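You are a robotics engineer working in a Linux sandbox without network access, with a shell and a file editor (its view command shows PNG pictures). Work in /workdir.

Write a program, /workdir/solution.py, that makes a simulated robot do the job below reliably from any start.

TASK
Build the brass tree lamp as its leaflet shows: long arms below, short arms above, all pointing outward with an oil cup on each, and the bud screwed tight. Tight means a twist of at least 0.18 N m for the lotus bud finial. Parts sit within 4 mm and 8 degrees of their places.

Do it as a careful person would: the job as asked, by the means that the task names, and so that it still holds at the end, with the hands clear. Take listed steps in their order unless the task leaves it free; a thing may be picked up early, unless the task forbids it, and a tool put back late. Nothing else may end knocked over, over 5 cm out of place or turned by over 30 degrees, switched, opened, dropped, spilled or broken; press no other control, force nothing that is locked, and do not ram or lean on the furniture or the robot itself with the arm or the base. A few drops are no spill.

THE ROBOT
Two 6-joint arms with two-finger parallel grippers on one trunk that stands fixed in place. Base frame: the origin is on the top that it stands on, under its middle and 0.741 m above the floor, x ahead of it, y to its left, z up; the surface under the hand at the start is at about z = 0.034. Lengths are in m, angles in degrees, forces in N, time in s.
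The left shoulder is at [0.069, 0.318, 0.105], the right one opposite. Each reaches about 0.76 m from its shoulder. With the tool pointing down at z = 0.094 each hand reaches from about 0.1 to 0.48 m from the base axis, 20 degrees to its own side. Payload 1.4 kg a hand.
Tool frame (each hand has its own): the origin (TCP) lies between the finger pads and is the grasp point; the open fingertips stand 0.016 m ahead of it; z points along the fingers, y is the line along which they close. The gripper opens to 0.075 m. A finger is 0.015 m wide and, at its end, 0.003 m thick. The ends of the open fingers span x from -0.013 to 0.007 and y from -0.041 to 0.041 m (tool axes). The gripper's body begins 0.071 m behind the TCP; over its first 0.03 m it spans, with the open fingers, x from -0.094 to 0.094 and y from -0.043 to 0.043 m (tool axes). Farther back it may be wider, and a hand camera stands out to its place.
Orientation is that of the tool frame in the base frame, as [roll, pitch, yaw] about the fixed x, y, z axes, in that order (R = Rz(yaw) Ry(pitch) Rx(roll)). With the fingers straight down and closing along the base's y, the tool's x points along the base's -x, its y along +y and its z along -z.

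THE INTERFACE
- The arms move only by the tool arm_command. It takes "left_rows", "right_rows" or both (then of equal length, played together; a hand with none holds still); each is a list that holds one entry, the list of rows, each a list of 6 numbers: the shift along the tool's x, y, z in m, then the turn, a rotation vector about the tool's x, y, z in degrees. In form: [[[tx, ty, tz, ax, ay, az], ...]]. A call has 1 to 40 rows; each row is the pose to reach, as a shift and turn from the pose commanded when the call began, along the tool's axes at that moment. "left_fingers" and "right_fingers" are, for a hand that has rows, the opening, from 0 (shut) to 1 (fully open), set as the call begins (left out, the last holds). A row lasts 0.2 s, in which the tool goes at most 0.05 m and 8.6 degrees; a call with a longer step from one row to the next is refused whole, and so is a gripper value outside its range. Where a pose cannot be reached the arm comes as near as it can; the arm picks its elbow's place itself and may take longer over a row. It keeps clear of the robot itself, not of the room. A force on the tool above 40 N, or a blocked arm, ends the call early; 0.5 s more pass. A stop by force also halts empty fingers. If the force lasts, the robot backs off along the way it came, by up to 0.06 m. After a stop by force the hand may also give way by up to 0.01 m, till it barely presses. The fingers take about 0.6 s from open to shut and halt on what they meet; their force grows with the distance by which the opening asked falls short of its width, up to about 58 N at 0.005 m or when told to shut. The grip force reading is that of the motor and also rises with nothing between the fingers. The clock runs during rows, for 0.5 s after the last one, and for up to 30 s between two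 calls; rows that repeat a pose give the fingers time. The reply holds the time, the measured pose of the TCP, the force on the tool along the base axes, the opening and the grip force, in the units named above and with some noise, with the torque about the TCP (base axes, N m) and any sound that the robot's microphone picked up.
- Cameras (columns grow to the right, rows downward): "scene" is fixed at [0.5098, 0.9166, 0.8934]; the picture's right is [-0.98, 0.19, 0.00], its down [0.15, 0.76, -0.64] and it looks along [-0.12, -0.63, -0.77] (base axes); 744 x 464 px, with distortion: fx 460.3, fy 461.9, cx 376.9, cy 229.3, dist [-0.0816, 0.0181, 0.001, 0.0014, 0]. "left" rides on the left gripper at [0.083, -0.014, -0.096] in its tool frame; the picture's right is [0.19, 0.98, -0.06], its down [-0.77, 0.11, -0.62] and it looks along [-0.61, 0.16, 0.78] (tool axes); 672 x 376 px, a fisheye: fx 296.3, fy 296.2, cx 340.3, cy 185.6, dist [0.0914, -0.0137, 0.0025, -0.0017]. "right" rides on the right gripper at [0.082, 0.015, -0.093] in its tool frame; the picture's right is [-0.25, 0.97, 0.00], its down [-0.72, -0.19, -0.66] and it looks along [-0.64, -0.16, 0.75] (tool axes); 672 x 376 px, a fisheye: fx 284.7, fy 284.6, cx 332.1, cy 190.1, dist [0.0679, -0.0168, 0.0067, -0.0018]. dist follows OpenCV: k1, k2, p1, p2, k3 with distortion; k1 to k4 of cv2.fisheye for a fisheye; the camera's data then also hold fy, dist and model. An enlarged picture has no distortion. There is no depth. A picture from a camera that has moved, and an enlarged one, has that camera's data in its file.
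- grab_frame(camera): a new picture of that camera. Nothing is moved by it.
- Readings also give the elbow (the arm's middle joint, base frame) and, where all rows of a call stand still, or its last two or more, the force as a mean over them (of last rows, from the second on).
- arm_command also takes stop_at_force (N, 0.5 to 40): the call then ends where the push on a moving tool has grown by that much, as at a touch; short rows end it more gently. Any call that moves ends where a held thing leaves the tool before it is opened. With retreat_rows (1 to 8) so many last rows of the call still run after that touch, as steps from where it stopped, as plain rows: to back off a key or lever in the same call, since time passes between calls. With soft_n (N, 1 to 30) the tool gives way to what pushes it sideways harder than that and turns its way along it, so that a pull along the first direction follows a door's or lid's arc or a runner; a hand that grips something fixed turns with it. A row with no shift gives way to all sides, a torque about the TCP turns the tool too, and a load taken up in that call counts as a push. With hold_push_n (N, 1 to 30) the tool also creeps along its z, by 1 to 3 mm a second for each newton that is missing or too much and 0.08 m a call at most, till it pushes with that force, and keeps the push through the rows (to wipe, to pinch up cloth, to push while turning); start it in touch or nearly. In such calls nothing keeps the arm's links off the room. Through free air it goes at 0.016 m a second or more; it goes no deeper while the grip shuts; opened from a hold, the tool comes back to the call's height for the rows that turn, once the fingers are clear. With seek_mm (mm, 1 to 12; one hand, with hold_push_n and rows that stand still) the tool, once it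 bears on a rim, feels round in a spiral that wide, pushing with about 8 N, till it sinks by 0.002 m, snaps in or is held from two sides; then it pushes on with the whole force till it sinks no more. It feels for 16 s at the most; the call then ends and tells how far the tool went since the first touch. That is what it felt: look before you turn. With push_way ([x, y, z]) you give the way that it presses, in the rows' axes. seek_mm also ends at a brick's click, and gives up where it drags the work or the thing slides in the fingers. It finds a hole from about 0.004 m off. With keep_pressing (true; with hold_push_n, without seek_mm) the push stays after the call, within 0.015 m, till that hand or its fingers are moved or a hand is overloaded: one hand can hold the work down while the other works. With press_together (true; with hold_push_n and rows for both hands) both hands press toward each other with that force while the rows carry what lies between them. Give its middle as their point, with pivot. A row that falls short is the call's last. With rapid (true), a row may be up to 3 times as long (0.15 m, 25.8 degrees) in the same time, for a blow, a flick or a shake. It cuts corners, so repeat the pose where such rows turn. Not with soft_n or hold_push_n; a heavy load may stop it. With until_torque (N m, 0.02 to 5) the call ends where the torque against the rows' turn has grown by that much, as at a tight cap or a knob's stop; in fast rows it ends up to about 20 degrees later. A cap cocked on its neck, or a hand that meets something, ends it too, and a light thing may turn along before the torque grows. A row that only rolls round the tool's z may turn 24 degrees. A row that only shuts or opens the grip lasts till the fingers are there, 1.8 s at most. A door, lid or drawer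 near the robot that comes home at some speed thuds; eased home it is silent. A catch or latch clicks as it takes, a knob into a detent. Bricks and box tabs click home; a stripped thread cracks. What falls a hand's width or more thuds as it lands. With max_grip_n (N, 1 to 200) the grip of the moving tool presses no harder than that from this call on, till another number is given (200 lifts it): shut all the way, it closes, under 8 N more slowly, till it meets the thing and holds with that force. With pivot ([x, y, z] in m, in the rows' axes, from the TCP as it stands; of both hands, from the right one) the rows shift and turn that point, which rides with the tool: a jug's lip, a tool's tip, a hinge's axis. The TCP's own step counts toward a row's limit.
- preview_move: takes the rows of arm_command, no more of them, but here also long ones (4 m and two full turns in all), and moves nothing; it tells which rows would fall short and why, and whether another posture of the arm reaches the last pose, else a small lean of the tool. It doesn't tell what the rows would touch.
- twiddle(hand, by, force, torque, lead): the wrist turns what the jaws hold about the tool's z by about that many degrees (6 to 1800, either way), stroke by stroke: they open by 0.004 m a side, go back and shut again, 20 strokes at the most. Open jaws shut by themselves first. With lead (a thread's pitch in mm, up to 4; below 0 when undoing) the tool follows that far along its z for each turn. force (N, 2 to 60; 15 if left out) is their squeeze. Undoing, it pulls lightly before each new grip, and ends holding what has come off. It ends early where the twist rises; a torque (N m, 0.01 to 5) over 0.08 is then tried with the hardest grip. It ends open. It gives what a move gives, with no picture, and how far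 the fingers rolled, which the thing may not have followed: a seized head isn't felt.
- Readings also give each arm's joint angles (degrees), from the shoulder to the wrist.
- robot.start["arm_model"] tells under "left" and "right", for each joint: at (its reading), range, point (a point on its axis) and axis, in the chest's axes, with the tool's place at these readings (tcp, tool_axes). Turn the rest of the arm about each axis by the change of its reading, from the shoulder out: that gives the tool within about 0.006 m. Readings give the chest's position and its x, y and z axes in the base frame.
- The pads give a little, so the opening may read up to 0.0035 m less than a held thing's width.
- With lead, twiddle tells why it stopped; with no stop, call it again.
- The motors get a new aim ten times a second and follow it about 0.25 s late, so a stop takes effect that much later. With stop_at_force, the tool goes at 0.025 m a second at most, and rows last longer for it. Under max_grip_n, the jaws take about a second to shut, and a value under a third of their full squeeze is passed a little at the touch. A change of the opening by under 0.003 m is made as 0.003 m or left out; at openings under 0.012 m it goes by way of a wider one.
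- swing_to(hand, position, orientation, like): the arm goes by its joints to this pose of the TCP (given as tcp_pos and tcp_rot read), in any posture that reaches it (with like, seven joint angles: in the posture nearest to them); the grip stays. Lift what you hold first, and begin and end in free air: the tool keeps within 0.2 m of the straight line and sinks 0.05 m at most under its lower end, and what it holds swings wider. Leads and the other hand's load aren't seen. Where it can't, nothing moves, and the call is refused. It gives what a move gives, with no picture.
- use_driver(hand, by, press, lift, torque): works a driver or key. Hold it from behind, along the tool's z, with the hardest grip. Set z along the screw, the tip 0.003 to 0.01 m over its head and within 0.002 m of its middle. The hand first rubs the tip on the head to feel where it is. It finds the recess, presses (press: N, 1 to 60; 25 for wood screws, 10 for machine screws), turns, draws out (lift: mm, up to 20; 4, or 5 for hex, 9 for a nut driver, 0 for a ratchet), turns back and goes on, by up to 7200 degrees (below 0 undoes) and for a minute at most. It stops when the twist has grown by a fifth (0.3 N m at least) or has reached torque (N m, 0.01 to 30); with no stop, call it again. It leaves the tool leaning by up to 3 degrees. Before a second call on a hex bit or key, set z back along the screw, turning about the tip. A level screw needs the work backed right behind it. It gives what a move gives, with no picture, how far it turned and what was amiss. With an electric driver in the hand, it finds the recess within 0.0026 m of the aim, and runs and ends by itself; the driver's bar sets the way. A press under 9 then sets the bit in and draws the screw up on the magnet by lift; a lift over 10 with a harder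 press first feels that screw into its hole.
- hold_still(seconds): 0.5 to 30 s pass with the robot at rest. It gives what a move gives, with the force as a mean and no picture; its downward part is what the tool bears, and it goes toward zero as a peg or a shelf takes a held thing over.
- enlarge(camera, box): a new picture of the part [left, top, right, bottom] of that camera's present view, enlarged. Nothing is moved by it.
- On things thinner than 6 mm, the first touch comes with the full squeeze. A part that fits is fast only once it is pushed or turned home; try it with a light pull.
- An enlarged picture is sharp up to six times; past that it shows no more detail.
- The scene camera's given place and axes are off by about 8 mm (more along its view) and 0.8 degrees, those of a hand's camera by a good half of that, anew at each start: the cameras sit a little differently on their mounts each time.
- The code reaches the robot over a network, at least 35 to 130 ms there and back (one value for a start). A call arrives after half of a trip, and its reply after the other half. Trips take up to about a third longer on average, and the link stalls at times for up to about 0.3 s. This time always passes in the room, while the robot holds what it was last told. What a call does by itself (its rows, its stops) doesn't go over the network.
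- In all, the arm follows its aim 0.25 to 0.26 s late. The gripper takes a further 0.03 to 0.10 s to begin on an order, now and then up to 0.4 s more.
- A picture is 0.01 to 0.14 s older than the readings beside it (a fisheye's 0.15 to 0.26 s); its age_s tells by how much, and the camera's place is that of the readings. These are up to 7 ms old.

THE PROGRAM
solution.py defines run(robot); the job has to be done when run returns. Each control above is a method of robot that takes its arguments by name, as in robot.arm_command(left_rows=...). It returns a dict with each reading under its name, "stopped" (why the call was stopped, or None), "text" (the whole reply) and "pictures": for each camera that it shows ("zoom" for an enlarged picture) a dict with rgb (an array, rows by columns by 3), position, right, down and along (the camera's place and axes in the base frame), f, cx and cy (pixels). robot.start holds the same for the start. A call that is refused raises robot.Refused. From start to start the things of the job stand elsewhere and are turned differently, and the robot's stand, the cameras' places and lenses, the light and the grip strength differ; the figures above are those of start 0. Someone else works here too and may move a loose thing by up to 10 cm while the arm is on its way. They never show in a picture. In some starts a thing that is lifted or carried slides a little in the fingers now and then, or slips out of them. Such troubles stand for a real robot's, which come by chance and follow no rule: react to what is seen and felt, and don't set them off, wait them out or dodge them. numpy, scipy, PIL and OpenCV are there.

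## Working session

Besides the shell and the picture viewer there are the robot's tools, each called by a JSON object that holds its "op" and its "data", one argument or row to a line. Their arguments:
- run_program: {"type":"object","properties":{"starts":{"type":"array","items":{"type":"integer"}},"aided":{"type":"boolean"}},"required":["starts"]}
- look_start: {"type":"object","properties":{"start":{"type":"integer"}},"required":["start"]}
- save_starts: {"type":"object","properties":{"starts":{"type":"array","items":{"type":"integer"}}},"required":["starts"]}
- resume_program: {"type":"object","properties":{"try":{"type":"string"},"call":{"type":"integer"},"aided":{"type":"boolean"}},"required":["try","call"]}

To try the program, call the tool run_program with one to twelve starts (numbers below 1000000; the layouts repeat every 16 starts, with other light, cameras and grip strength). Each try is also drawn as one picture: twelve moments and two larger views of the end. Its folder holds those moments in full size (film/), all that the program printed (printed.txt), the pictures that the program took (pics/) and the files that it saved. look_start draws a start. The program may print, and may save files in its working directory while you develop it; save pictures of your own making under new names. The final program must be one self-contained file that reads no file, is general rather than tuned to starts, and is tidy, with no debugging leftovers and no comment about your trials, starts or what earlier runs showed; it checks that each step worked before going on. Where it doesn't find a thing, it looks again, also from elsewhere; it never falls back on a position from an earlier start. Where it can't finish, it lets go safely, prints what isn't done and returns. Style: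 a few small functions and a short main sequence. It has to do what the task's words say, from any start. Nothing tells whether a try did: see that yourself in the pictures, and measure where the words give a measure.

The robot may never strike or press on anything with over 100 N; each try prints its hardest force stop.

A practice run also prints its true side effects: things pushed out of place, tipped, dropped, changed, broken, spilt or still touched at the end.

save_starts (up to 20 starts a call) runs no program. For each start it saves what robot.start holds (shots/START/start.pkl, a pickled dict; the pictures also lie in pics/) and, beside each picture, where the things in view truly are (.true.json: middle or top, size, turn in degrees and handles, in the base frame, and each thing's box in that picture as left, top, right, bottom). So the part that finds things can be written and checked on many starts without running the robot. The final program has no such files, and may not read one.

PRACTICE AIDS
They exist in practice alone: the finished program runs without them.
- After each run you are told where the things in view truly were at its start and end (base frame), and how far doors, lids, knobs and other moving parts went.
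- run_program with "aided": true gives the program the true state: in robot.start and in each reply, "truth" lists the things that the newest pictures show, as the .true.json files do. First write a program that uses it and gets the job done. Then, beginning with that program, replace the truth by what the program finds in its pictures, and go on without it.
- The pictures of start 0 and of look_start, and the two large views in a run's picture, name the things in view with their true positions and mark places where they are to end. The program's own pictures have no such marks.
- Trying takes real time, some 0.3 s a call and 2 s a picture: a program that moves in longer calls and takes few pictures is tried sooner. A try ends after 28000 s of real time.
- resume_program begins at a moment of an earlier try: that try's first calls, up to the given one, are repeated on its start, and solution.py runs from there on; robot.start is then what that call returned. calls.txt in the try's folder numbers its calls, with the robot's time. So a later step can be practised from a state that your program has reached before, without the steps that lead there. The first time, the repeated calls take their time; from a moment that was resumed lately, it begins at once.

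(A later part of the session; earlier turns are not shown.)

```bash
cd /workdir && cat src/55_fit.py src/58_find.py src/60_room.py src/70_survey.py
```

```text
# ---------------------------------------------------------------- fitting shapes to pictures

class Thing:
    def __init__(self, kind, shape, pose):
        self.kind, self.shape, self.pose = kind, shape, pose
        self.quality, self.lost, self.seat = 0.0, False, None

    @property
    def skin(self):
        return apply(self.pose, self.shape.skin)

    @property
    def cloud(self):
        return apply(self.pose, self.shape.cloud)

    @property
    def centre(self):
        return apply(self.pose, self.shape.bounds[None, :3])[0]

    def hides(self, points, eye):
        local = apply(inv(self.pose), np.vstack([eye, points]))
        near = behind(self.shape.bounds[None], local[1:], local[0])
        if near.any():
            near[near] = self.shape.hides(local[1:][near], local[0])
        return near

    def outline(self, view, others):
        """What the view should show of the thing's edges: points, directions, silhouette flags."""
        eye = apply(inv(self.pose), view.eye[None])[0]
        step = max(0.6 * MM, 3 * norm(eye) / view.f, self.shape.bounds[3] / 60)
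        points, ways, rim = self.shape.outline(eye, step)
        placed = apply(self.pose, points)
        keep = view.shows(placed)
        for thing in dict.fromkeys([self, *others]):
            keep[keep] = ~thing.hides(placed[keep], view.eye)
        return points[keep], ways[keep], rim[keep]


def behind(spheres, points, eye):
    """Whether any of the spheres meets the line from each point to the eye."""
    rays, centres = points - eye, spheres[:, :3] - eye
    length = norm(rays, axis=1)
    along = centres @ rays.T / length
    stop = np.clip(along, 0, length)
    return ((centres**2).sum(1)[:, None] - 2 * stop * along + stop**2 < spheres[:, 3:]**2).any(0)


def on_screen(view, pose, points, ways):
    """Pixels of edge points, and the unit normals of the edges there."""
    pixels = view.project(apply(pose, points))
    along = view.project(apply(pose, points + 0.1 * MM * ways)) - pixels
    return pixels, unit(along[:, ::-1] * [1, -1])


def search(thing, views, spread, others, sizes):
    """Try poses and sizes round the thing's own, ever closer round the best, against the edges
    and the brass."""
    start, shape, best = thing.pose, thing.shape, np.zeros((1, len(spread) + 1))
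    reach = max(norm(apply(screw(spread), shape.balls[:, :3]) - shape.balls[:, :3], axis=2).max(),
                sizes * np.abs(shape.balls).max())
    for share in (1, 0.5, 0.25, 0.12, 0.06):
        tries = np.vstack([best, RNG.choice(best, 700) + share * RNG.normal(size=(700, len(spread) + 1))])
        poses, score, count = start @ screw(tries[:, 1:] @ spread), 0, 1
        poses[:, :3, :3] *= (1 + sizes * tries[:, :1, None]) * shape.size / thing.shape.size
        for view in views:
            outline = thing.outline(view, others)
            points, ways, rim = (a[::len(a) // 90 + 1] for a in outline)
            normals = on_screen(view, thing.pose, points, ways)[1]
            slack = max(2, (0.6 * share * reach + 0.3 * MM) * view.f / norm(view.eye - start[:3, 3]))
            edge, brass = view.distances(view.project(apply(poses, points)), normals)
            score += ((1 - edge / slack).clip(0)**2 + rim * (1 - np.abs(brass) / slack).clip(0)
                      - (brass / slack).clip(0, 1)).sum(1)
            count += len(points)
        best = tries[np.argsort(0.004 * (tries**2).sum(1) - score / count)[:12]]
        thing.pose, thing.shape = start @ screw(best[0, 1:] @ spread), shape.sized(1 + sizes * best[0, 0])


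def edge_equations(thing, view, pose, outline, slack):
    """Weighted misses of an outline from the edges, their slopes by the thing's pose, by its
    size and by the camera's pose, and how well each point is met."""
    points, ways, _ = outline
    relative = inv(pose) @ thing.pose
    pixels, normals = on_screen(view, view.pose @ relative, points, ways)
    miss, found = view.nearest_edges(pixels, normals)
    p = apply(relative, points)
    push = np.c_[normals, -(normals * p[:, :2]).sum(1) / p[:, 2]] * view.f / p[:, 2:]
    own = push @ relative[:3, :3]
    slopes = np.c_[own, np.radians(np.cross(points, own)), (points * own).sum(1),
                   -push, -np.radians(np.cross(p, push))]
    blur = np.hypot(0.6, 0.12 * MM * view.f / p[:, 2])
    weight = found / (1 + (miss / (slack * blur))**2) / (2.5 * blur)
    return slopes * weight[:, None], miss * weight, found & (np.abs(miss) < 2 * blur)


def fit(spreads, views, others=(), sizes=0):
    """Move things till their outlines lie on the edges in the views. `spreads` gives each thing
    the moves, as rows of screws, by which it may well be off. The cameras after the first may be
    off a little, too, and the things' size by the share `sizes`."""
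    things, poses = list(spreads), [view.pose for view in views]
    starts, others = [thing.pose for thing in things], [*others, *things]
    for thing in things:
        search(thing, views, spreads[thing], others, sizes)
    camera = np.diag([0.7 * MM] * 3 + [0.12] * 3)
    basis = block_diag(*spreads.values(), [[sizes]], 0 * camera, *[camera] * len(views[1:]))
    state = np.zeros(len(basis))
    state[:-1 - 6 * len(views)] = np.concatenate(
        [np.linalg.lstsq(spreads[t].T, unscrew(inv(T) @ t.pose))[0] for t, T in zip(things, starts)])
    for round_, slack in enumerate((4, 3, 2.5, 2, 1.5, 1.5, 1.2, 1.2)):
        if round_ % 4 == 0:
            outlines = [[thing.outline(view, others) for view in views] for thing in things]
        A, b, size = np.eye(len(state)), -state, 6 * len(things)
        for i, thing in enumerate(things):
            met = []
            for j, view in enumerate(views):
                points, ways, rim = outlines[i][j]
                grown = points * (1 + state @ basis[:, size]), ways, rim
                slopes, miss, good = edge_equations(thing, view, poses[j], grown, slack)
                J = slopes @ basis[:, np.r_[6 * i:6 * i + 6, size, size + 1 + 6 * j + np.arange(6)]].T
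                A, b, met = A + J.T @ J, b + J.T @ miss, [*met, *good]
            thing.quality = np.sum(met) / (len(met) + 10)
        state = state + np.linalg.solve(A, b)
        moves = screw(np.delete(state @ basis, size).reshape(-1, 6))
        for thing, start, move in zip(things, starts, moves):
            thing.pose = start @ move
        poses = [view.pose @ move for view, move in zip(views, moves[len(things):])]
    for thing in things:
        thing.shape = thing.shape.sized(1 + state @ basis[:, size])
# ---------------------------------------------------------------- finding things on the table

# How each kind may rest on the table: its tilts about its own x and then about the level y.
RESTS = {"foot": [(0, 0)], "large block": [(0, 0), (90, 0)], "small block": [(0, 0), (90, 0)],
         "large cross": [(0, 0), (90, 45), (90, 0)], "small cross": [(0, 0), (90, 45), (90, 0)],
         "long arm": [(88, -4), (-88, -4), (0, 0)], "short arm": [(88, -6), (-88, -6), (0, 0)],
         "cup": [(0, 0), (72, 0), (180, 0)], "spacer": [(0, 0), (81, 0)], "bud": [(82, 0), (0, 0)]}
VOXEL = np.array([2, 2, 4]) * MM


def rests(kind, shape):
    for tilt, lean in RESTS[kind]:
        rest = turn(Y, lean) @ turn(X, tilt)
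        yield shift(-apply(rest, shape.skin)[:, 2].min() * Z) @ rest


class Volume:
    """A grid over the table that holds how brassy each place looks, averaged over the views."""

    def __init__(self, room, views, low, high):
        self.corner = np.r_[low[:2], room.height + VOXEL[2] / 2]
        size = np.ceil((high - low)[:2] / VOXEL[:2]).astype(int)
        sums = np.zeros((24, *size, 2), np.float32)
        for view in views:
            rays = (grid(*map(np.arange, view.rgb.shape[:2]))[..., ::-1] - view.centre) / view.f
            steep = -(rays @ view.pose[2, :2] + view.pose[2, 2]) / np.sqrt(1 + (rays**2).sum(2))
            weight = ((steep - 0.25).clip(0)**2 * (view.filled & ~view.fingers)
                      * np.where(view.colours == OTHER, 0.3, 1))
            image = np.float32(np.dstack([weight * np.array([0, 0, 0.55, 1])[view.colours], weight]))
            for k, layer in enumerate(sums):
                layer += view.plan_view(image, self.corner + k * VOXEL * Z, VOXEL[0], size)
        self.value = np.moveaxis(sums[..., 0] / (sums[..., 1] + 0.02), 0, 2).copy()

    def steps(self, offsets):
        """How far apart in the flattened grid places are that differ by the offsets."""
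        return np.rint(offsets / VOXEL).astype(int) @ self.value.strides // self.value.itemsize

    def at(self, points):
        return self.value.take(self.steps(points - self.corner), mode="clip")

    def matches(self, shape, rest, spots):
        """Poses of a shape, resting so with a middle point on each spot and turned as fits best
        there, and by how much the inside of each is brassier than its surroundings."""
        inside = apply(rest, shape.cloud)
        inside = inside[inside[:, 2] < 0.09]
        count, off = (80, 7 * MM) if shape.bounds[3] < 0.08 else (250, 18 * MM)
        around = RNG.choice(inside, 4000) + unit(RNG.normal(size=(4000, 3)) * [1, 1, 0]) * off
        around = around[cKDTree(inside).query(around)[0] > 0.65 * off][:2 * count]
        around = around[~shape.hides(apply(inv(rest), around), inv(rest)[:3, 2])][:count]
        middle = inside[norm(inside - inside.mean(0), axis=1).argmin()]
        spots = spots[self.at(spots + middle * Z) > 0.3]
        turns = turn(Z, np.arange(0, 360, 9)) @ shift(-middle * [1, 1, 0])
        pattern = apply(turns, np.vstack([RNG.choice(inside, len(around)), around])) - VOXEL * Z / 2
        origins = self.steps(spots + VOXEL * Z / 2 - self.corner)
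        signs = np.repeat(np.float32([1, -1]), len(around)) / len(around)
        scores = np.array([signs @ self.value.take(p[:, None] + origins, mode="clip") for p in self.steps(pattern)])
        return shift(spots) @ turns[scores.argmax(0)] @ rest, scores.max(0)


def leeway(frame, *sizes):
    """Moves by which a thing may be off, of these sizes along and about a frame's axes."""
    return unscrew(frame @ screw(np.diag(sizes) / 100) @ inv(frame)) * 100


def level(thing, slide, spin, lift, tilt):
    centre = shift(thing.shape.bounds[:3])
    centre[:3, :3] = thing.pose[:3, :3].T
    return leeway(centre, slide, slide, lift, tilt, tilt, spin)


def best_views(thing, views, count):
    """The views that show the thing best, from different sides."""
    points = thing.skin[::len(thing.skin) // 30]
    rays = np.array([view.eye for view in views]) - points.mean(0)
    worth = [np.mean(v.shows(points) & (v.pixel(v.colours, v.project(points)) != OTHER)) for v in views]
    worth, chosen = np.power(worth, 4) / norm(rays, axis=1)**2, []
    while len(chosen) < count and worth.max() > 0.2:
        chosen.append(views[worth.argmax()])
        worth *= norm(unit(rays) - unit(rays[worth.argmax()]), axis=1).clip(0, 0.6) / 0.6
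    return chosen


def overlaps(thing, others):
    points = thing.skin[::len(thing.skin) // 80]
    near = [other.skin[::4] for other in others if norm((other.pose - thing.pose)[:3, 3]) < 0.25]
    return bool(near) and np.mean(cdist(points, np.vstack(near)).min(1) < 4 * MM) > 0.2


def guesses(room, volume, kinds):
    """Where the brass in the volume suggests things of the kinds."""
    places = volume.corner * [1, 1, 0] + grid(*map(np.arange, volume.value.shape[:2]), [0])[:, :, 0] * VOXEL
    volume.value[places @ room.ahead > room.edge - 2 * MM] = 0
    for known in room.things:
        if "block" not in known.kind:
            low = known.cloud[known.cloud[:, 2] < room.height + 0.035] * [1, 1, 0]
            volume.value[cKDTree(low).query(places, distance_upper_bound=3 * MM)[0] < 1] = 0
    spots = places[volume.value.max(2) > 0.3] + room.height * Z
    for kind in dict.fromkeys(kinds):
        shape, ranked = room.shapes[kind], []
        for rest in rests(kind, shape):
            poses, scores = volume.matches(shape, rest, thin(spots, np.ptp(shape.skin) / 35))
            centres = apply(poses, shape.bounds[None, :3])[:, 0]
            for _ in range(kinds.count(kind) + 2):
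                if len(scores) and scores.max() > 0.1:
                    ranked.append((scores.max(), Thing(kind, shape, poses[scores.argmax()])))
                    scores[norm(centres - centres[scores.argmax()], axis=1) < 0.6 * shape.bounds[3]] = 0
        yield from (thing for _, thing in sorted(ranked, key=lambda r: -r[0])[:kinds.count(kind) + 3])


def fit_guess(thing, views, others):
    """The foot gives the size of all things. The volume does not show how its post is turned."""
    if "block" in thing.kind:
        fit({thing: level(thing, 8 * MM, 5, MM, 0.2)}, views, others)
    elif thing.kind == "foot":
        fit({thing: level(thing, 5 * MM, 0.1, MM, 0.2)}, views, others, 0.04)
        turned = [Thing("foot", thing.shape, thing.pose @ turn(Z, angle)) for angle in range(0, 90, 15)]
        for foot in turned:
            fit({foot: level(foot, MM, 5, MM, 0.2)}, views, others, 0.005)
        return max(turned, key=lambda foot: foot.quality)
    else:
        fit({thing: level(thing, 3 * MM, 5, MM, 2)}, views, others)
    return thing


def find(room, views, volume, kinds):
    """Add to the room those things of the kinds that the views show."""
    tried, kinds = [], list(kinds)
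    for thing in guesses(room, volume, kinds):
        if not overlaps(thing, room.things) and (chosen := best_views(thing, views, 4)):
            tried.append(fit_guess(thing, chosen, room.things))
    for thing in sorted(tried, key=lambda thing: -thing.quality):
        if thing.kind in kinds and thing.quality > 0.3 and not overlaps(thing, room.things):
            room.things.append(thing)
            kinds.remove(thing.kind)
    return tried
# ---------------------------------------------------------------- the room, and ways through it

SHELF_TOP, LEAFLET_FOOT, LEAFLET_LEAN, WALL = 0.038, 0.025, np.radians(30), 0.225
OVER_ALL, OVER_PARTS = 0.21, 0.07
PARKED = np.array([0, -42, 0, 62, 0, 0])


class Room:
    """What is known of the table, the shelf with the leaflet behind it, the things and the hands."""

    def __init__(self, robot):
        self.robot = robot
        self.hands = left, right = Hand(robot, "left"), Hand(robot, "right")
        left.mate, right.mate = right, left
        self.height, self.cruise, self.size = 0.0, OVER_ALL, 1.0
        self.ahead, self.edge = X, np.inf
        self.things = []

    @property
    def lamp(self):
        return [thing for thing in self.things if thing.seat or thing.kind == "foot"]

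    def shelf_gap(self, points):
        """Distance to the shelf, to the leaflet's plane and to the wall."""
        past, up = points @ self.ahead - self.edge, points[..., 2] - self.height - SHELF_TOP
        leaflet = up * np.sin(LEAFLET_LEAN) - (past - LEAFLET_FOOT) * np.cos(LEAFLET_LEAN)
        return np.minimum(np.maximum(-past, np.minimum(up, leaflet)), WALL - past)


def ball_gap(spheres, others):
    """The least distance from each set of spheres to any of the others."""
    flat = spheres.reshape(-1, 4)
    gaps = [(cdist(some[:, :3], others[:, :3]) - others[:, 3]).min(1) - some[:, 3]
            for some in np.array_split(flat, len(flat) // 1000 + 1)]
    return np.concatenate(gaps).reshape(spheres.shape[:-1]).min(-1)


class Space:
    """The room as one arm meets it: above a floor, without some things, perhaps without the
    other arm."""

    def __init__(self, room, hand, floor=0, without=(), alone=False):
        self.room, self.hand, self.floor = room, hand, room.height + floor
        self.robot = np.vstack([hand.mate.base, POLE] + ([] if alone else [hand.mate.bulk()]))
        loads = [h.load for h in room.hands]
        cloud = np.vstack([-Z] + [t.cloud for t in room.things if t not in (*without, *loads)])
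        self.things = cKDTree(cloud, 32, balanced_tree=False)

    def clearance(self, spheres):
        """The least distance from each set of spheres to things, shelf and robot, up to 30 mm."""
        centres, radii = spheres[..., :3], spheres[..., 3]
        gaps = self.room.shelf_gap(centres)
        for some, bound in ((radii < 0.015, 0.045), (radii >= 0.015, 0.08)):
            far = self.things.query(centres[some], distance_upper_bound=bound)[0]
            gaps[some] = np.minimum(gaps[some], far)
        return np.minimum((gaps - radii).min(-1), ball_gap(spheres, self.robot)).clip(None, 0.03)

    def gap(self, q, opening=None, load=None):
        """The same for the arm at each set of joint angles, also to the floor and to itself."""
        hand = self.hand
        if opening is None:
            opening, load = hand.opening, hand.carried()
        gaps, able = np.full(q.shape[:-1], -1.0), hand.slack(q) > 0
        if able.any():
            body = hand.body(q[able], opening, load)
            front = body[:, :-sum(map(len, LIMBS.values()))]
            beside = moved(inv(link_frames(hand.stand, q[able])[1]), front)
            gaps[able] = np.min([self.clearance(body), (front[..., 2] - front[..., 3]).min(1) - self.floor,
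                                 ball_gap(front, hand.base), ball_gap(beside, LIMBS[1]) - 0.01], 0)
        return gaps

    def route(self, goal):
        """Joint angles to pass on the way to the goal: the shortest free way in a random net."""
        ends = np.array([self.hand.q, goal])
        tight = self.gap(ends).clip(-0.1) - MM

        def free(q):
            return self.gap(q) > (tight + 0.7 * MM * cdist(q, ends)).min(1).clip(None, 0.015)

        def line(a, b):
            return np.linspace(a, b, int(np.abs(a - b).max() / 1.5) + 3)[1:-1]

        if free(line(*ends)).all():
            return [goal]
        raised = [ends * [1, k, k, k, k, 1] + (1 - k) * PARKED for k in (0.7, 0.35, 0)]
        nodes = np.vstack([ends, *raised])
        nodes = np.vstack([*raised] + [RNG.normal(q, s, (25, 6)) for q in nodes for s in (8, 25)])
        nodes = np.vstack([ends, nodes[free(nodes)]])
        lengths, checked = cdist(*[nodes * [1, 1, 1, 0.7, 0.5, 0.3]] * 2) + 20, set()
        for _ in range(1500):
            before, path = dijkstra(lengths, indices=1, return_predecessors=True)[1], [0]
            while before[path[-1]] >= 0:
                path.append(before[path[-1]])
            if len(path) == 1:
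                break
            for i, j in set(zip(path, path[1:])) - checked:
                q = line(nodes[i], nodes[j])
                if not (free(q[::7]).all() and free(q).all()):
                    lengths[i, j] = lengths[j, i] = 0
                    break
                checked.add((i, j))
            else:
                return nodes[path[1:]]
        raise Setback(f"the {self.hand.name} arm finds no free way")


def travel(room, hand, goal):
    """Move an arm freely to the joint angles; the other one makes way if it has to."""
    if np.abs(goal - hand.q).max() < 1.5:
        return
    try:
        route = Space(room, hand, room.cruise).route(goal)
    except Setback:
        hand.mate.follow(Space(room, hand.mate, room.cruise).route(PARKED))
        route = Space(room, hand, room.cruise).route(goal)
    hand.follow(route)
# ---------------------------------------------------------------- the first look round

def find_shelf(room):
    """The shelf's front is the longest line where the table meets something yellow."""
    height, width = room.robot.start["pictures"]["scene"]["rgb"].shape[:2]
    view = View(None, room.robot.enlarge(camera="scene", box=[0, 0, width, height])["pictures"]["zoom"])
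    image = cv2.GaussianBlur(view.rgb.astype(np.float32), (0, 0), 1)
    points = grid(np.arange(0.2, 0.8, 0.005), np.arange(-0.9, 0.9, 0.01), [0])[:, :, 0]
    lines = []
    for angle in range(-70, 71):
        pixels = view.project(apply(turn(Z, angle), points)).astype(np.float32)
        red, green, blue = cv2.split(cv2.blur(cv2.remap(image, pixels, None, cv2.INTER_LINEAR), (1, 5)))
        step = np.clip((red - blue)[6:] - (red - blue)[:-6], 0, 40) * (red > 1.1 * green)[:-6]
        lines.append((step.sum(1).max(), angle, points[step.sum(1).argmax(), 0, 0]))
    _, angle, room.edge = max(lines)
    room.ahead = turn(Z, angle)[:3, 0]


def refine_shelf(room, views):
    """Place the shelf's front where the hand cameras see the table end."""
    along = np.cross(Z, room.ahead)
    marks = grid(np.arange(-0.07, 0.07, MM), np.arange(-0.8, 0.8, 0.01))
    points = marks @ [room.ahead, along] + room.edge * room.ahead + room.height * Z
    table = sum(v.pixel(np.int8((v.colours == TABLE) & v.filled), v.project(points)) for v in views)
    steps = table[:-4] - table[4:]
    lines = []
    for slope in np.arange(-0.05, 0.05, 0.001):
        sums, bins = np.histogram(marks[2:-2] @ [1, -slope], 100, (-0.05, 0.05), weights=1.0 * steps)
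        lines.append((sums.max(), bins[sums.argmax()], slope))
    _, offset, slope = max(lines)
    room.ahead, room.edge = unit(room.ahead - slope * along), (room.edge + offset) / np.hypot(1, slope)


def table_cells(room):
    cells = grid(np.arange(-0.1, 0.95, 0.04), np.arange(-0.8, 0.8, 0.04), [room.height]).reshape(-1, 3)
    past = cells @ room.ahead - room.edge
    reach = cdist(cells, [hand.stand[:3, 3] for hand in room.hands]).min(1)
    return cells[(past < 0.02) & (past > -0.6) & (reach < 0.82)]


def scan(room, hand, cells, seen, count):
    """Pictures of the table from unlike postures, chosen for the cells that were seen least."""
    q = RNG.uniform([-100, -55, -65, 0, -70, -112], [100, 65, 60, 84, 70, 112], (60000, 6))
    cameras = hand.tool(q) @ hand.mount
    q = q[(cameras[:, 2, 2] < -0.3) & (np.abs(cameras[:, 2, 3] - 0.34) < 0.07)][:2500]
    q = q[Space(room, hand, room.cruise).gap(q) > 0.02]
    cameras = hand.tool(q) @ hand.mount
    x, y, z = np.moveaxis(apply(inv(cameras), cells), -1, 0)
    distance = np.sqrt(x * x + y * y + z * z)
    cover = (cameras[:, 2, 3:] / distance - 0.5).clip(0, 0.3) / 0.3
    cover *= (y > -0.7 * z) & (y < 0.1 * z) & (np.abs(x) < 1.3 * z)
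    goals, views = [], []
    for _ in range(count):
        best = (cover @ 0.5**seen * cdist(q, [hand.q, *goals]).min(1).clip(0, 60)).argmax()
        goals.append(q[best])
        seen += cover[best]
    while goals:
        travel(room, hand, goals.pop(np.abs(goals - hand.q).sum(1).argmin()))
        views.append(hand.look_round())
    travel(room, hand, PARKED)
    return views


def survey(room):
    for hand in room.hands:
        hand.anchor()
        hand.sweep(hand.q + [0, -12, -10, 0, 0, 0])
        hand.sweep([hand.q[0], *PARKED[1:]])
    cells = table_cells(room)
    seen = np.zeros(len(cells))
    views = []
    for hand in room.hands:
        views += scan(room, hand, cells, seen, 13)
        learn_colours(hand, views[-13:])
    return views
```

```bash
cd /workdir && cat src/75_sight.py src/80_plan.py src/85_handle.py dev/prelude.py dev/trace.py dev/main_x.py
```

```text
# ---------------------------------------------------------------- closer looks

def vantage(room, hand, points, others=(), mate_at=()):
    """Joint angles from which the hand's camera sees the points well, from another side than the
    other eyes, and which leave the other arm room for its postures. The last may hide the points."""
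    q = np.vstack([hand.q, RNG.uniform(*0.92 * LIMITS, (80000, 6))])
    cameras, middle = hand.tool(q) @ hand.mount, points.mean(0)
    rays = cameras[:, :3, 3] - middle
    x, y, z = -(rays[:, None] @ cameras[:, :3, :3])[:, 0].T
    worth = (np.abs(x) < 0.7 * z) & (np.abs(y + 0.3 * z) < 0.2 * z) & (rays[:, 2] > 0.3 * z) & (z > 0.16)
    worth = worth / (0.1 + norm(rays, axis=1)) / (400 + np.abs(q - hand.q).max(1))
    for eye in others:
        worth *= norm(np.cross(unit(rays), unit(eye - middle)), axis=1).clip(0, 0.9)
    space, best = Space(room, hand, room.cruise, alone=True), (0, None)
    space.robot = np.vstack([space.robot, *map(hand.mate.bulk, mate_at)])
    screens = [moved(t.pose, t.shape.balls * [1, 1, 1, 2]) for t in room.things]
    screens = np.vstack(screens + [hand.mate.body(at, hand.mate.opening) for at in mate_at[-1:]])
    screens = screens[(cdist(screens[:, :3], points).min(1) > 0.012) | (screens[:, 3] > 5 * MM)]
    top = np.argsort(-worth)[:400]
    for i in top[space.gap(q[top]) > 0.018]:
        if worth[i] > best[0]:
            shown = 0.05 + np.mean(~behind(screens, points, cameras[i, :3, 3]))
            best = max(best, (worth[i] * shown**3, i), key=lambda pair: pair[0])
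    if not best[0]:
        raise Setback(f"the {hand.name} camera finds no place to look from")
    return q[best[1]]


def in_fingers(hand):
    """The moves by which a held thing may be off."""
    return leeway(hand.grip @ shift(0.01 * Z), 2 * MM, MM, 2 * MM, 2, 4, 2)


def sight(room, hands, spreads, points):
    """Look at the points with these hands' cameras, and place the things there anew."""
    views = [hand.look(points) for hand in hands]
    before = {thing: thing.pose for thing in spreads}
    for wider in (1, 2.5):
        fit({thing: wider * spread for thing, spread in spreads.items()}, views, room.things)
        worst = min(spreads, key=lambda thing: thing.quality)
        if worst.quality > 0.2:
            for hand in room.hands:
                if hand.load in spreads:
                    hand.grip = inv(hand.load.pose) @ hand.pose
            return
        for thing, pose in before.items():
            thing.pose = pose
    raise Setback(f"the {worst.kind} is not where it should be")
# ---------------------------------------------------------------- choosing grips

TAKE, RELEASE = 12 * MM, 7 * MM
HAND_OVER = 4
ALL_ROUND = np.arange(0, 360, 15)

# The leaflet's steps. A kind goes on a carrier so many mm out and up, at these angles. It clears
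# the carrier when `depth` mm above its seat, and fits it closely over the last `snug` mm.
Step = namedtuple("Step", "kind carrier out up angles depth snug")
STEPS = [Step("large cross", "foot", 0, 66, [0], 118, 79),
         Step("long arm", "large cross", 19, 22, [0, 90, 180, 270], 21, 21),
         Step("cup", "long arm", 88, 28, [0], 12, 11),
         Step("spacer", "foot", 0, 88, [0], 96, 57),
         Step("small cross", "foot", 0, 147, [45], 37, 22),
         Step("short arm", "small cross", 16.8, 22, [0, 90, 180, 270], 21, 21),
         Step("cup", "short arm", 54, 28, [0], 12, 11),
         Step("bud", "foot", 0, 169, [0], 15, 15)]


def arm_pinches(curve):
    """By collar or tenon, across the tube as it lies on the table, and by the tube's sides."""
    pinches = [(0, 6.5, Y, 10, 4, 0), (0, 4.5, X, 10, 3.7, 0.3), (0, -12, X, 8, 3.7, 1)]
    for t, angle in [*product(np.arange(0.15, 0.9, 0.1), [90]), *product([0.3, 0.45, 0.65], [0]),
                     *product([0.3, 0.45], [-35, 35])]:
        x, _, z = curve(t)
        line = turn(unit(curve(t, 1)), angle)[:3, 1]
        pinches.append((x, z, line, *((13, 3.7 + 2.5 * t) if angle == 90 else (10, 7)), x / 40 + 0.4 * bool(angle)))
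    return pinches


def far_pinches(z, width):
    """With the fingers nearly level, and rolled to keep the camera off the table."""
    return [(0, z, turn(X, roll)[:3, 1], width, 4, 1 + abs(roll) / 15, *range(104, 134, 3)) for roll in (-24, 0, 24)]


# Where each kind may be pinched: x and z of the spot, the line of closing, the width there and how
# far the fingertips pass the spot (all in mm), and how poor a hold that gives.
PINCHES = {
    "large cross": [(0, 12, Y, 54.5, 7, 0), (21, 12, Y, 16.4, 5, 0.8)],
    "small cross": [(0, 12, Y, 50, 7, 0), (19, 12, Y, 16.4, 5, 0.5)],
    "long arm": arm_pinches(LONG_ARM),
    "short arm": arm_pinches(SHORT_ARM),
    "cup": [(0, 26, Y, 43, 9, 0), (0, 2, Y, 23, 5, 3), *far_pinches(28, 43)],
    "spacer": [(0, 29.5, Y, 34, 10, 0), (0, 53, Y, 25, 6, 0.3), (0, 6, Y, 25, 6, 0.5), *far_pinches(55, 27)],
    "bud": [(0, 41, Y, 30.5, 8, 0.3), (0, 8, Y, 20, 6, 0)]}


def symmetries(kind):
    return turn(Z, [0] if "arm" in kind else ALL_ROUND[::6] if "cross" in kind else ALL_ROUND)


def way_up(hand, T, height):
    """Tool poses that lead up. Far out, where the arm has no reach to spare, it swings as a whole."""
    heights = np.linspace(0, height, 4)[1:, None]
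    side = np.cross(T[..., None, :3, 3] - hand.stand[:3, 3], Z)
    swing = unit(side) * heights * np.interp(norm(side, axis=-1, keepdims=True), [0.5, 0.62], [0, 90])
    ways = screw(np.concatenate([0 * swing, swing], -1)) @ T[..., None, :, :]
    ways[..., :3, 3] = T[..., None, :3, 3] + heights * Z
    return ways


def way_out(hand, T):
    """Tool poses that lead from a grip out to free air: back along the fingers, then up."""
    back = T[..., None, :, :] @ shift(np.outer([0, -0.012, -0.025], Z))
    return np.concatenate([back, way_up(hand, back[..., -1, :, :], 0.05)], -3)


@cache
def all_grips(room, kind):
    """The tool poses in a part's frame, by symmetry and pinch, that meet it nowhere else, with
    their widths and costs."""
    found = []
    for x, z, line, width, overlap, cost, *angles in PINCHES[kind]:
        width *= room.size
        for way in (line, -line)[:1 if len(symmetries(kind)) > 4 else 2]:
            spot = shift(np.array([x, 0, z]) * MM * room.size)
            spot[:3, :3] = Rotation.align_vectors(way, Y)[0].as_matrix()
            for grip in spot @ turn(Y, angles or np.arange(0, 360, 10)) @ shift([-1.2 * MM, 0, overlap * MM - FINGERTIP]):
                along, across, ahead = apply(inv(grip), room.shapes[kind].skin).T / MM
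                across = across[(ahead < 17) & (along < 6.5) & (along > 0.85 * ahead - 19.5)
                                & (np.abs(across) < width / 2 + 12)]
                if np.ptp(across) < width + 1.5:
                    middle = (across.min() + across.max()) / 2
                    found.append((grip @ shift(middle * MM * Y), round(np.ptp(across)) * MM, cost))
    grips, widths, costs = map(np.array, zip(*found))
    return symmetries(kind)[:, None] @ grips, widths, costs


def effort(space, ways, openings):
    """A cost for each way of the tool, which grows near obstacles and joint limits."""
    q = space.hand.joints(ways)
    slack = space.hand.slack(q).min(-1)
    gaps, openings = np.where(slack > 2, 1.0, 0), np.broadcast_to(openings, slack.shape)
    for step, opening in product(range(q.shape[-2]), np.unique(openings)):
        some = (gaps > MM) & (openings == opening)
        gaps[some] = np.minimum(gaps[some], space.gap(q[some][:, step], opening))
    return np.where(gaps > MM, 3 * MM / gaps.clip(MM) + 5 / slack.clip(2), np.inf)


def apart(hand, grip, width, grips, widths):
    """Which grips of the other hand leave this one room, on the same thing."""
    def padded(hand, opening):
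        spheres = hand.gripper(opening)
        return spheres + np.outer(spheres[:, 3] > 0.015, [0, 0, 0, 0.012])

    others = np.array([padded(hand.mate, w + TAKE) for w in widths])
    return ball_gap(moved(grips, others), moved(grip, padded(hand, width + RELEASE))) > 4 * MM


class Plan:
    """What it costs each hand to bring a step's part from each grip to one of the free seats."""

    def __init__(self, room, step):
        self.room, self.kind, self.seats = room, step.kind, free_seats(room, step)
        self.depth, self.snug = step.depth * MM * room.size, step.snug * MM * room.size
        self.grips, self.widths, self.costs = all_grips(room, step.kind)
        self.direct = {hand: self.seating(hand, self.grips, self.widths).min((0, 1)) + self.costs
                       for hand in room.hands}
        self.to_go = {hand: self.via_mate(hand) for hand in room.hands}

    def seating(self, hand, grips, widths):
        """The cost of setting the part on each seat, with each grip."""
        seated = np.array([carrier.pose @ place @ grips for carrier, place in self.seats])
        down = shift(np.outer(np.arange(self.depth + 0.015, 0.005, -0.025), Z)) @ seated[..., None, :, :]
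        ways = np.concatenate([way_out(hand, seated), down], -3)
        return effort(Space(self.room, hand, alone=True), ways, widths + RELEASE)

    def via_mate(self, hand):
        costs = np.minimum(self.direct[hand], 2 * HAND_OVER + self.direct[hand].min())
        costs = np.minimum(costs, 3 * HAND_OVER + self.direct[hand.mate].min())
        for i in np.argsort(self.direct[hand.mate])[:8:2]:
            free = apart(hand.mate, self.grips[0, i], self.widths[i], self.grips, self.widths).any(0)
            costs[free] = np.minimum(costs[free], HAND_OVER + self.direct[hand.mate][i])
        return costs

    def picks(self):
        """For each loose part and hand, the best way to begin: cost, part, hand, grip, width."""
        for hand in self.room.hands:
            space = Space(self.room, hand, -2 * MM, alone=True)
            for thing in self.room.things:
                if thing.kind == self.kind and not thing.seat:
                    held = thing.pose @ self.grips
                    ways = np.concatenate([way_out(hand, held), way_up(hand, held, 0.07)], -3)
                    costs = effort(space, ways, self.widths + TAKE) + self.to_go[hand] + 0.2 * self.costs
                    best = np.unravel_index(costs.argmin(), costs.shape)
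                    yield costs[best], thing, hand, self.grips[best], self.widths[best[1]]


def free_seats(room, step):
    taken = [(t.seat[0], t.seat[1].tolist()) for t in room.things if t.seat]
    return [(carrier, place) for carrier in room.lamp if carrier.kind == step.carrier
            for place in turn(Z, step.angles) @ shift(np.array([step.out, 0, step.up]) * MM * room.size)
            if (carrier, place.tolist()) not in taken]
# ---------------------------------------------------------------- taking, passing and seating parts

def spots(thing):
    return apply(thing.pose, thing.shape.balls[:, :3])


def grasp(hand, thing, width):
    hand.set_fingers(0)
    if not max(width - 8 * MM, 3.5 * MM) < hand.opening < width + 2 * MM:
        let_go(hand, width + TAKE)
        raise Setback(f"the fingers missed the {thing.kind}")
    hand.grip = inv(thing.pose) @ hand.pose


def let_go(hand, opening):
    hand.load = None
    hand.set_fingers(opening)
    hand.glide(*way_out(hand, hand.pose)[2::3])


def pick(room, hand, thing, grip, width):
    travel(room, hand.mate, PARKED)
    hand.set_fingers(width + TAKE)
    travel(room, hand, hand.joints(way_out(hand, thing.pose @ grip)[-1]))
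    sight(room, [hand], {thing: level(thing, 2 * MM, 2, 0.3 * MM, 0.5)}, spots(thing))
    hand.glide(*way_out(hand, thing.pose @ grip)[2::-2])
    grasp(hand, thing, width)
    hand.load = thing
    hand.glide(way_up(hand, hand.pose, 0.07)[-1])
    sight(room, [hand], {thing: in_fingers(hand)}, spots(thing))


def meeting(room, giver, grip, opening):
    """Joint angles at which the giver offers its part, and at which the taker waits before it."""
    taker, back = giver.mate, shift(np.outer([0, -0.03, -0.06], Z))
    poses = shift(RNG.uniform([0.15, -0.2, 0.13], [0.45, 0.2, 0.36], (6000, 3)))
    poses[:, :3, :3] = Rotation.random(len(poses), RNG).as_matrix()
    give, take = (hand.joints((poses @ g)[:, None] @ back) for hand, g in ((giver, giver.grip), (taker, grip)))
    slack = np.minimum(giver.slack(give), taker.slack(take)).min(1)
    worth = slack.clip(None, 15) - 20 * poses[:, 2, 3] - np.abs(give[:, 0] - giver.q).max(1) / 30
    spaces = [Space(room, hand, room.cruise, alone=True) for hand in (giver, taker)]
    for i in [i for i in np.argsort(-worth) if slack[i] > 5][:100]:
        arms = taker.body(take[i, 0], opening)[2 * len(FINGER):], giver.bulk(give[i])
        if min(spaces[0].gap(give[i]).min(), spaces[1].gap(take[i], opening).min(), ball_gap(*arms) + 0.02) > 0.02:
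            return give[i, 0], take[i, -1]
    return None


def hand_over(room, plan, giver):
    thing, taker = giver.load, giver.mate
    free = apart(giver, giver.grip, giver.opening + 2 * MM, plan.grips, plan.widths)
    costs = np.where(free, plan.to_go[taker], np.inf) + RNG.uniform(0, 0.3, free.shape)
    costs += 2 * (plan.grips[..., :3, 2] @ giver.grip[:3, 2] - 0.3).clip(0)
    for i in np.argsort(costs, None)[:min(80, np.isfinite(costs).sum())]:
        grip, width = plan.grips.reshape(-1, 4, 4)[i], plan.widths[i % len(plan.widths)]
        if postures := meeting(room, giver, grip, width + TAKE):
            break
    else:
        raise Setback(f"the hands find no way to pass the {thing.kind}")
    taker.set_fingers(width + TAKE)
    for hand, q in zip((giver, taker), postures):
        travel(room, hand, q)
    sight(room, [taker, giver], {thing: in_fingers(giver)}, spots(thing))
    taker.glide(thing.pose @ grip @ shift(-0.025 * Z), thing.pose @ grip)
    grasp(taker, thing, width)
    giver.load, taker.load = None, thing
    giver.relax()
    giver.set_fingers(giver.opening + RELEASE + 2 * MM)
    giver.glide(giver.pose @ shift(-0.06 * Z))
    sight(room, [taker, giver], {thing: in_fingers(taker)}, spots(thing))


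def slide_on(hand, seated, plan):
    """Lower the part in short steps, working it free where it catches, and press it home."""
    for height in np.arange(plan.snug + 3 * MM, plan.depth + 0.014, 0.013)[::-1]:
        hand.settle(shift(height * Z) @ seated)
    heights = np.linspace(plan.snug - 3 * MM, -3 * MM, int(plan.snug / 0.008) + 2)
    for height in heights:
        for k in range(10):
            nudge = 0.25 * k * np.r_[MM * (turn(Z, 135 * k)[:3, 0] - 2 * Z), 0, 0, 1.5 * (-1)**k]
            goal = shift(height * Z) @ seated @ inv(hand.grip) @ screw(nudge) @ hand.grip
            hand.glide(goal, tremble=k > 0 or height == heights[0])
            if (hand.pose - seated)[2, 3] < max(height + 3 * MM, 1.5 * MM):
                break
        else:
            hand.glide(shift((plan.depth + 0.02) * Z) @ seated)
            raise Setback(f"the {plan.kind} does not slide on")


def line_up(room, hand, plan, seat, twist):
    """Bring the held part over its seat, watched by both cameras. Gives the tool's seated pose."""
    thing, watcher, (carrier, place) = hand.load, hand.mate, seat

    def over(height):
        return shift(height * Z) @ carrier.pose @ place @ twist @ hand.grip

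    def joint():
        points = apply(over(plan.depth + 0.012) @ inv(hand.grip), thing.shape.balls[:, :3])
        points = np.vstack([points, spots(carrier)])
        mouth = (carrier.pose @ place)[:3, 3] + ("arm" not in thing.kind) * plan.depth * Z
        return points[norm(points - mouth, axis=1) < 0.05]

    q = hand.joints(np.array([hand.pose, *way_out(hand, over(0)), over(plan.depth + 0.02)]))
    post = vantage(room, watcher, joint(), [(over(plan.depth) @ hand.mount)[:3, 3]], q)
    travel(room, watcher, post)
    travel(room, hand, q[-1])
    travel(room, watcher, post)
    for _ in range(3):
        sight(room, [hand, watcher], {thing: in_fingers(hand), carrier: level(carrier, 1.5 * MM, 1, MM, 0.3)}, joint())
        if norm((hand.pose - over(0))[:2, 3]) < 5 * MM and norm(unscrew(inv(hand.pose) @ over(0))[3:]) < 3:
            break
        hand.glide(over(plan.depth + 0.015))
    return over(0)


def insert(room, hand, plan, seat, twist):
    thing, seated = hand.load, line_up(room, hand, plan, seat, twist)
    slide_on(hand, seated, plan)
    hand.relax()
    thing.pose, thing.seat = seated @ inv(hand.grip), seat
    let_go(hand, hand.opening + RELEASE + MM)
    sight(room, [hand, hand.mate], {thing: level(thing, MM, 2, MM, 1)}, spots(thing))


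def deliver(room, plan):
    """Bring the part that one hand holds to a seat, passing it on where that hand cannot."""
    for _ in range(4):
        hand = next(hand for hand in room.hands if hand.load)
        twists = symmetries(plan.kind)
        costs = plan.seating(hand, twists @ hand.grip, hand.opening + MM)
        if costs.min() < HAND_OVER + plan.to_go[hand.mate].min():
            seat, twist = np.unravel_index(costs.argmin(), costs.shape)
            return insert(room, hand, plan, plan.seats[seat], twists[twist])
        hand_over(room, plan, hand)
    raise Setback(f"no grip brings the {plan.kind} to its place")
import time,pickle,os,sys
np.set_printoptions(precision=2,suppress=True,linewidth=200)
def restore(robot,f=None):
    c=pickle.load(open(f"/workdir/cache/{f or os.getcwd().split('start')[-1]}.pkl",'rb'))
    if robot.start is None: robot.start=c['start']
    room=Room(robot);room.height,room.ahead,room.edge,room.size=c['height'],c['ahead'],c['edge'],c['size'];room.cruise=OVER_PARTS
    room.shapes={k:s.sized(room.size) for k,s in make_shapes().items()}
    room.things=[Thing(k,room.shapes[k],T) for k,T in c['things']]
    for h,(e,g,t) in zip(room.hands,c['hands']): h.set_errors(e);h.grey,h.table_hue=g,t
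    return room
def rise(room):
    for hand in room.hands:
        hand.anchor();hand.sweep(hand.q + [0, -12, -10, 0, 0, 0]);hand.sweep([hand.q[0], *PARKED[1:]])
    for hand in room.hands: travel(room,hand,PARKED)
def save_state(room,name):
    ix={t:i for i,t in enumerate(room.things)}
    pickle.dump(([(t.kind,t.pose,t.seat and (ix[t.seat[0]],t.seat[1]),t.lost) for t in room.things],[(ix.get(h.load),h.grip,h.opening,h.bracket,h.lens,h.errors,h.grey,h.table_hue) for h in room.hands],(room.height,room.ahead,room.edge,room.size),{k:v for k,v in room.hands[0].reply.items() if k!='pictures'}),open(name,'wb'))
def load_state(robot,path):
    ts,hs,r,reply=pickle.load(open(path,'rb'))
    robot.start=dict(robot.start or reply,pictures={'left':hs[0][4],'right':hs[1][4]})
    room=Room(robot);room.height,room.ahead,room.edge,room.size=r;room.cruise=OVER_PARTS
    room.shapes={k:s.sized(room.size) for k,s in make_shapes().items()}
    room.things=[Thing(t[0],room.shapes[t[0]],t[1]) for t in ts]
    for t,(_,_,s,l) in zip(room.things,ts): t.seat=s and (room.things[s[0]],s[1]);t.lost=l
    for h,(l,h.grip,h.opening,h.bracket,_,e,h.grey,h.table_hue) in zip(room.hands,hs):
        h.set_errors(e);h.load=None if l is None else room.things[l];h.forget_aim()
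        back=(h.bracket@[0,0,-.014,1])[:3]/MM;h.palm=np.vstack([PALM,balls(back,back,21),balls(back,(-15,0,-135),11)])
    return room
LOG=open('log.txt','w');T0=time.time();NPIC=[0];NFIT=[0]
def log(*a): print('%4.0f'%(time.time()-T0),*a,file=LOG,flush=True)
_vinit=View.__init__
def vinit(self,hand,picture): _vinit(self,hand,picture);self.picture=picture
View.__init__=vinit
_fit=fit
def pack(t): return (t.kind,t.pose,t.shape.size)
def fit(spreads,views,others=(),sizes=0):
    if sys._getframe(1).f_code.co_name=='fit_guess': return _fit(spreads,views,others,sizes)
    pre=[(pack(t),s) for t,s in spreads.items()]
    _fit(spreads,views,others,sizes);NFIT[0]+=1
    vs=[dict(name=v.hand.name,rgb=cv2.imencode('.png',v.rgb)[1],f=v.f,centre=v.centre,pose=v.pose,opening=v.opening,other_arm=v.other_arm,hand=(v.hand.mount,v.hand.palm,v.hand.grey,v.hand.table_hue)) for v in views]
    pickle.dump((pre,[(t.pose,t.quality) for t in spreads],[pack(t) for t in others if t not in spreads],vs),open(f'fit{NFIT[0]}.pkl','wb'))
    log(f'  fit{NFIT[0]}',*[f'{t.kind} q{t.quality:.2f} {np.round((t.pose-p[1])[:3,3]*1e3,1)} {np.round(unscrew(t.pose@inv(p[1]))[3:],1)}' for t,(p,_) in zip(spreads,pre)])
def traced(f):
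    def g(*a,**k):
        log(f.__name__,*[getattr(x,'name',None) or getattr(x,'kind','') for x in a if hasattr(x,'name') or hasattr(x,'kind')])
        return f(*a,**k)
    return g
for _n in 'pick hand_over insert put_down drag screw_on take_stock'.split():
    if _n in globals(): globals()[_n]=traced(globals()[_n])
_glide=Hand.glide
def glide(self,*goals,**k):
    _glide(self,*goals,**k);c=sys._getframe(1).f_code.co_name
    log('    glide',c,np.round((self.pose-goals[-1])[:3,3]*1e3,1),np.round(unscrew(self.pose@inv(goals[-1]))[3:],1),'z%.1f'%(self.pose[2,3]*1e3),'F',self.read('ft_force'),'T',self.read('torque'))
Hand.glide=glide
_sf=Hand.set_fingers
def sf(self,o,**k): _sf(self,o,**k);log('    fingers',self.name,'%.1f -> %.1f'%(o*1e3,self.opening*1e3),self.read('grip_force'),'F',self.read('ft_force'))
Hand.set_fingers=sf
_cmd=Hand.command
def cmd(self,aims,**k):
    try: _cmd(self,aims,**k)
    finally:
        extra=[l for l in self.reply['text'].split('\n') if l and not l.startswith(('left_','right_','time_s','chest','left joints','right joints'))]
        if extra: log('    TEXT',extra,self.q.round(1).tolist(),self.mate.q.round(1).tolist())
Hand.command=cmd
_setback=Setback.__init__
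def sbi(self,*a): _setback(self,*a);log('SETBACK',*a)
Setback.__init__=sbi
def arc(room,hand,grip,opening,foot,zs):
    A=np.arange(0,720,5)
    ways=foot.pose@turn(Z,A)[:,None]@shift(np.outer(zs,Z))@grip
    ok=np.isfinite(effort(Space(room,hand,alone=True,without=[t for t in room.things if t.kind=='bud']),ways,opening))
    lab,n=ndimage.label(ok);k=np.bincount(lab)[1:].argmax()+1
    return A[lab==k][::-1][1:-1]
def run(robot):
    room=restore(robot);rise(room);n=0
    for step in [STEPS[i] for i in (0,3,4)]:
        plan=Plan(room,step)
        cost,thing,hand,grip,w=min(plan.picks(),key=lambda p:p[0])
        pick(room,hand,thing,grip,w);deliver(room,plan)
    plan=Plan(room,STEPS[7]);cost,bud,hand,grip,w=min(plan.picks(),key=lambda p:p[0]);log('PLAN',cost)
    pick(room,hand,bud,grip,w)
    if cost>4: hand_over(room,plan,hand);hand=hand.mate
    save_state(room,'state.pkl');log('SAVED',hand.reply['time_s'],unscrew(hand.grip),hand.grip[2,2])
    foot=room.things[0];s=room.size
    A=arc(room,hand,hand.grip,hand.opening+.009,foot,[.169*s,.2*s]);log('arc',A[0],A[-1]);A=A[:30]
    seated=line_up(room,hand,plan,plan.seats[0],turn(Z,A[0]))
    at=lambda z,a:foot.pose@shift((.169*s+z*MM)*Z)@turn(Z,a)@hand.grip
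    def st(tag):
        P=inv(foot.pose)@hand.pose@inv(hand.grip);log(tag,'xy',P[:2,3]*1e3,'z%.1f'%(P[2,3]*1e3-169*s),'F',hand.read('ft_force'),'T',hand.read('torque'),hand.read('opening'))
    hand.settle(at(18,A[0]))
    for z in (15,13,11,9,7,5,3):
        hand.glide(at(z,A[0]));st(f'down{z}')
        if (hand.pose-at(z,A[0]))[2,3]>.004: break
    hand.load=None
    for k in range(36):
        try:
            for part in np.array_split(A,2): hand.play(at(z,part),until_torque=.25);st(f' turn{k}')
        except Setback: st('stop');break
        if k<2:
            hand.glide(at(z+9,A[-1]),tremble=False);st('pull');hand.glide(at(z,A[-1]))
        hand.trim*=0;z=(hand.pose-at(0,A[-1]))[2,3]*1e3 if k==0 else z
        hand.set_fingers(hand.opening+.009);hand.play(at(z,A[::-1]))
        if k%4==0:
            bud.pose=at(z,0)@inv(hand.grip)
            try: sight(room,[hand,hand.mate],{bud:level(bud,MM,.1,2*MM,1),room.lamp[-1]:level(room.lamp[-1],MM,1,MM,.3)},spots(bud))
            except Setback: pass
            z=(bud.pose-foot.pose)[2,3]*1e3-169*s;log('BUD z',z)
        hand.set_fingers(0,max_grip_n=25)
    save_state(room,'state2.pkl');log('SAVED',hand.reply['time_s'])
    C=shift(bud.pose[:3,3]);P=hand.pose
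    for a in range(2,22,2): hand.play([C@turn(Z,-a)@inv(C)@P]*2);st(f'more{a}')
    hand.relax();let_go(hand,hand.opening+.009)
```

{"op": "run_program", "data": {
  "starts": [18,23],
  "aided": true
}}

```text
start 18: the program crashed; ended at 25 s after 13 calls; force stops 0; side effects: none; picture: runs/023_start18/film.png
truly, at the start (base frame, m): lamp foot middle [0.367, 0.165, 0.081], turned 154.0 degrees; large cross middle [0.414, 0.357, 0.002], turned -107.0 degrees; long lamp arm middle [0.748, 0.378, -0.002], turned 165.0 degrees; oil cup middle [0.564, 0.579, 0.006], turned -90.0 degrees; long lamp arm middle [0.253, 0.416, -0.002], turned -170.0 degrees; oil cup middle [0.38, 0.523, 0.006], turned 87.0 degrees; oil cup middle [0.523, 0.365, 0.006], turned -96.0 degrees; long lamp arm middle [0.476, 0.229, -0.002], turned 38.0 degrees; oil cup middle [0.142, 0.234, 0.006], turned 69.0 degrees; small cross middle [0.293, 0.305, 0.002], turned 55.0 degrees; short lamp arm middle [0.544, 0.009, -0.001], turned 147.0 degrees; oil cup middle [0.114, 0.098, 0.006], turned -27.0 degrees; short lamp arm middle [0.505, 0.125, -0.001], turned -39.0 degrees; oil cup middle [0.073, -0.14, 0.006], turned 115.0 degrees; short lamp arm middle [0.359, -0.186, -0.001], turned 169.0 degrees; oil cup middle [0.297, -0.218, 0.006], turned -74.0 degrees
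truly, at the end (base frame, m): lamp foot middle [0.367, 0.165, 0.081], turned 154.0 degrees; large cross middle [0.439, 0.285, 0.002], turned -111.0 degrees; long lamp arm middle [0.748, 0.378, -0.002], turned 165.0 degrees; oil cup middle [0.564, 0.579, 0.006], turned -90.0 degrees; long lamp arm middle [0.253, 0.416, -0.002], turned -170.0 degrees; oil cup middle [0.38, 0.523, 0.006], turned 87.0 degrees; oil cup middle [0.523, 0.365, 0.006], turned -96.0 degrees; long lamp arm middle [0.476, 0.229, -0.002], turned 38.0 degrees; oil cup middle [0.142, 0.234, 0.006], turned 69.0 degrees; small cross middle [0.293, 0.305, 0.002], turned 55.0 degrees; short lamp arm middle [0.544, 0.009, -0.001], turned 147.0 degrees; oil cup middle [0.114, 0.098, 0.006], turned -27.0 degrees; short lamp arm middle [0.505, 0.125, -0.001], turned -39.0 degrees; oil cup middle [0.073, -0.14, 0.006], turned 115.0 degrees; short lamp arm middle [0.359, -0.186, -0.001], turned 169.0 degrees; oil cup middle [0.297, -0.218, 0.006], turned -74.0 degrees
Traceback (most recent call last):
  File "solution.py", line 1642, in run
    pick(room,hand,thing,grip,w);deliver(room,plan)
    ~~~~^^^^^^^^^^^^^^^^^^^^^^^^
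  File "solution.py", line 1607, in g
    return f(*a,**k)
  File "solution.py", line 1449, in pick
    grasp(hand, thing, width)
    ~~~~~^^^^^^^^^^^^^^^^^^^^
  File "solution.py", line 1433, in grasp
    raise Setback(f"the fingers missed the {thing.kind}")
<run_path>.Setback: the fingers missed the large cross

start 23: the program ran to its end; ended at 254 s after 138 calls; force stops 0; side effects: none; picture: runs/023_start23/film.png
truly, at the start (base frame, m): lamp foot middle [0.4, 0.206, 0.079], turned -50.0 degrees; large cross middle [0.455, 0.542, 0.002], turned 82.0 degrees; long lamp arm middle [0.742, 0.258, -0.001], turned 120.0 degrees; oil cup middle [0.375, 0.391, 0.006], turned -96.0 degrees; long lamp arm middle [0.678, 0.515, -0.001], turned -136.0 degrees; oil cup middle [0.064, -0.091, 0.006], turned -119.0 degrees; long lamp arm middle [0.346, 0.574, -0.001], turned 143.0 degrees; oil cup middle [0.605, 0.147, 0.006], turned -61.0 degrees; long lamp arm middle [0.558, 0.255, -0.001], turned 163.0 degrees; oil cup middle [0.325, 0.352, 0.006], turned 19.0 degrees; small cross middle [0.488, 0.385, 0.002], turned 104.0 degrees; short lamp arm middle [0.462, -0.035, -0.001], turned 56.0 degrees; oil cup middle [0.222, 0.354, 0.006], turned 118.0 degrees; short lamp arm middle [0.195, -0.123, -0.001], turned -43.0 degrees; oil cup middle [0.222, 0.092, 0.006], turned 108.0 degrees; short lamp arm middle [0.353, -0.203, -0.001], turned 131.0 degrees
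truly, at the end (base frame, m): lamp foot middle [0.4, 0.206, 0.079], turned -50.0 degrees; large cross middle [0.4, 0.206, 0.065], turned 40.0 degrees; long lamp arm middle [0.742, 0.258, -0.001], turned 120.0 degrees; oil cup middle [0.375, 0.391, 0.006], turned -96.0 degrees; long lamp arm middle [0.678, 0.515, -0.001], turned -136.0 degrees; oil cup middle [0.064, -0.091, 0.006], turned -119.0 degrees; long lamp arm middle [0.346, 0.574, -0.001], turned 143.0 degrees; oil cup middle [0.605, 0.147, 0.006], turned -61.0 degrees; long lamp arm middle [0.558, 0.255, -0.001], turned 163.0 degrees; oil cup middle [0.325, 0.352, 0.006], turned 19.0 degrees; small cross middle [0.4, 0.206, 0.144], turned 85.0 degrees; short lamp arm middle [0.462, -0.035, -0.001], turned 56.0 degrees; oil cup middle [0.222, 0.354, 0.006], turned 118.0 degrees; short lamp arm middle [0.195, -0.123, -0.001], turned -43.0 degrees; oil cup middle [0.222, 0.092, 0.006], turned 108.0 degrees; short lamp arm middle [0.353, -0.203, -0.001], turned 131.0 degrees
```

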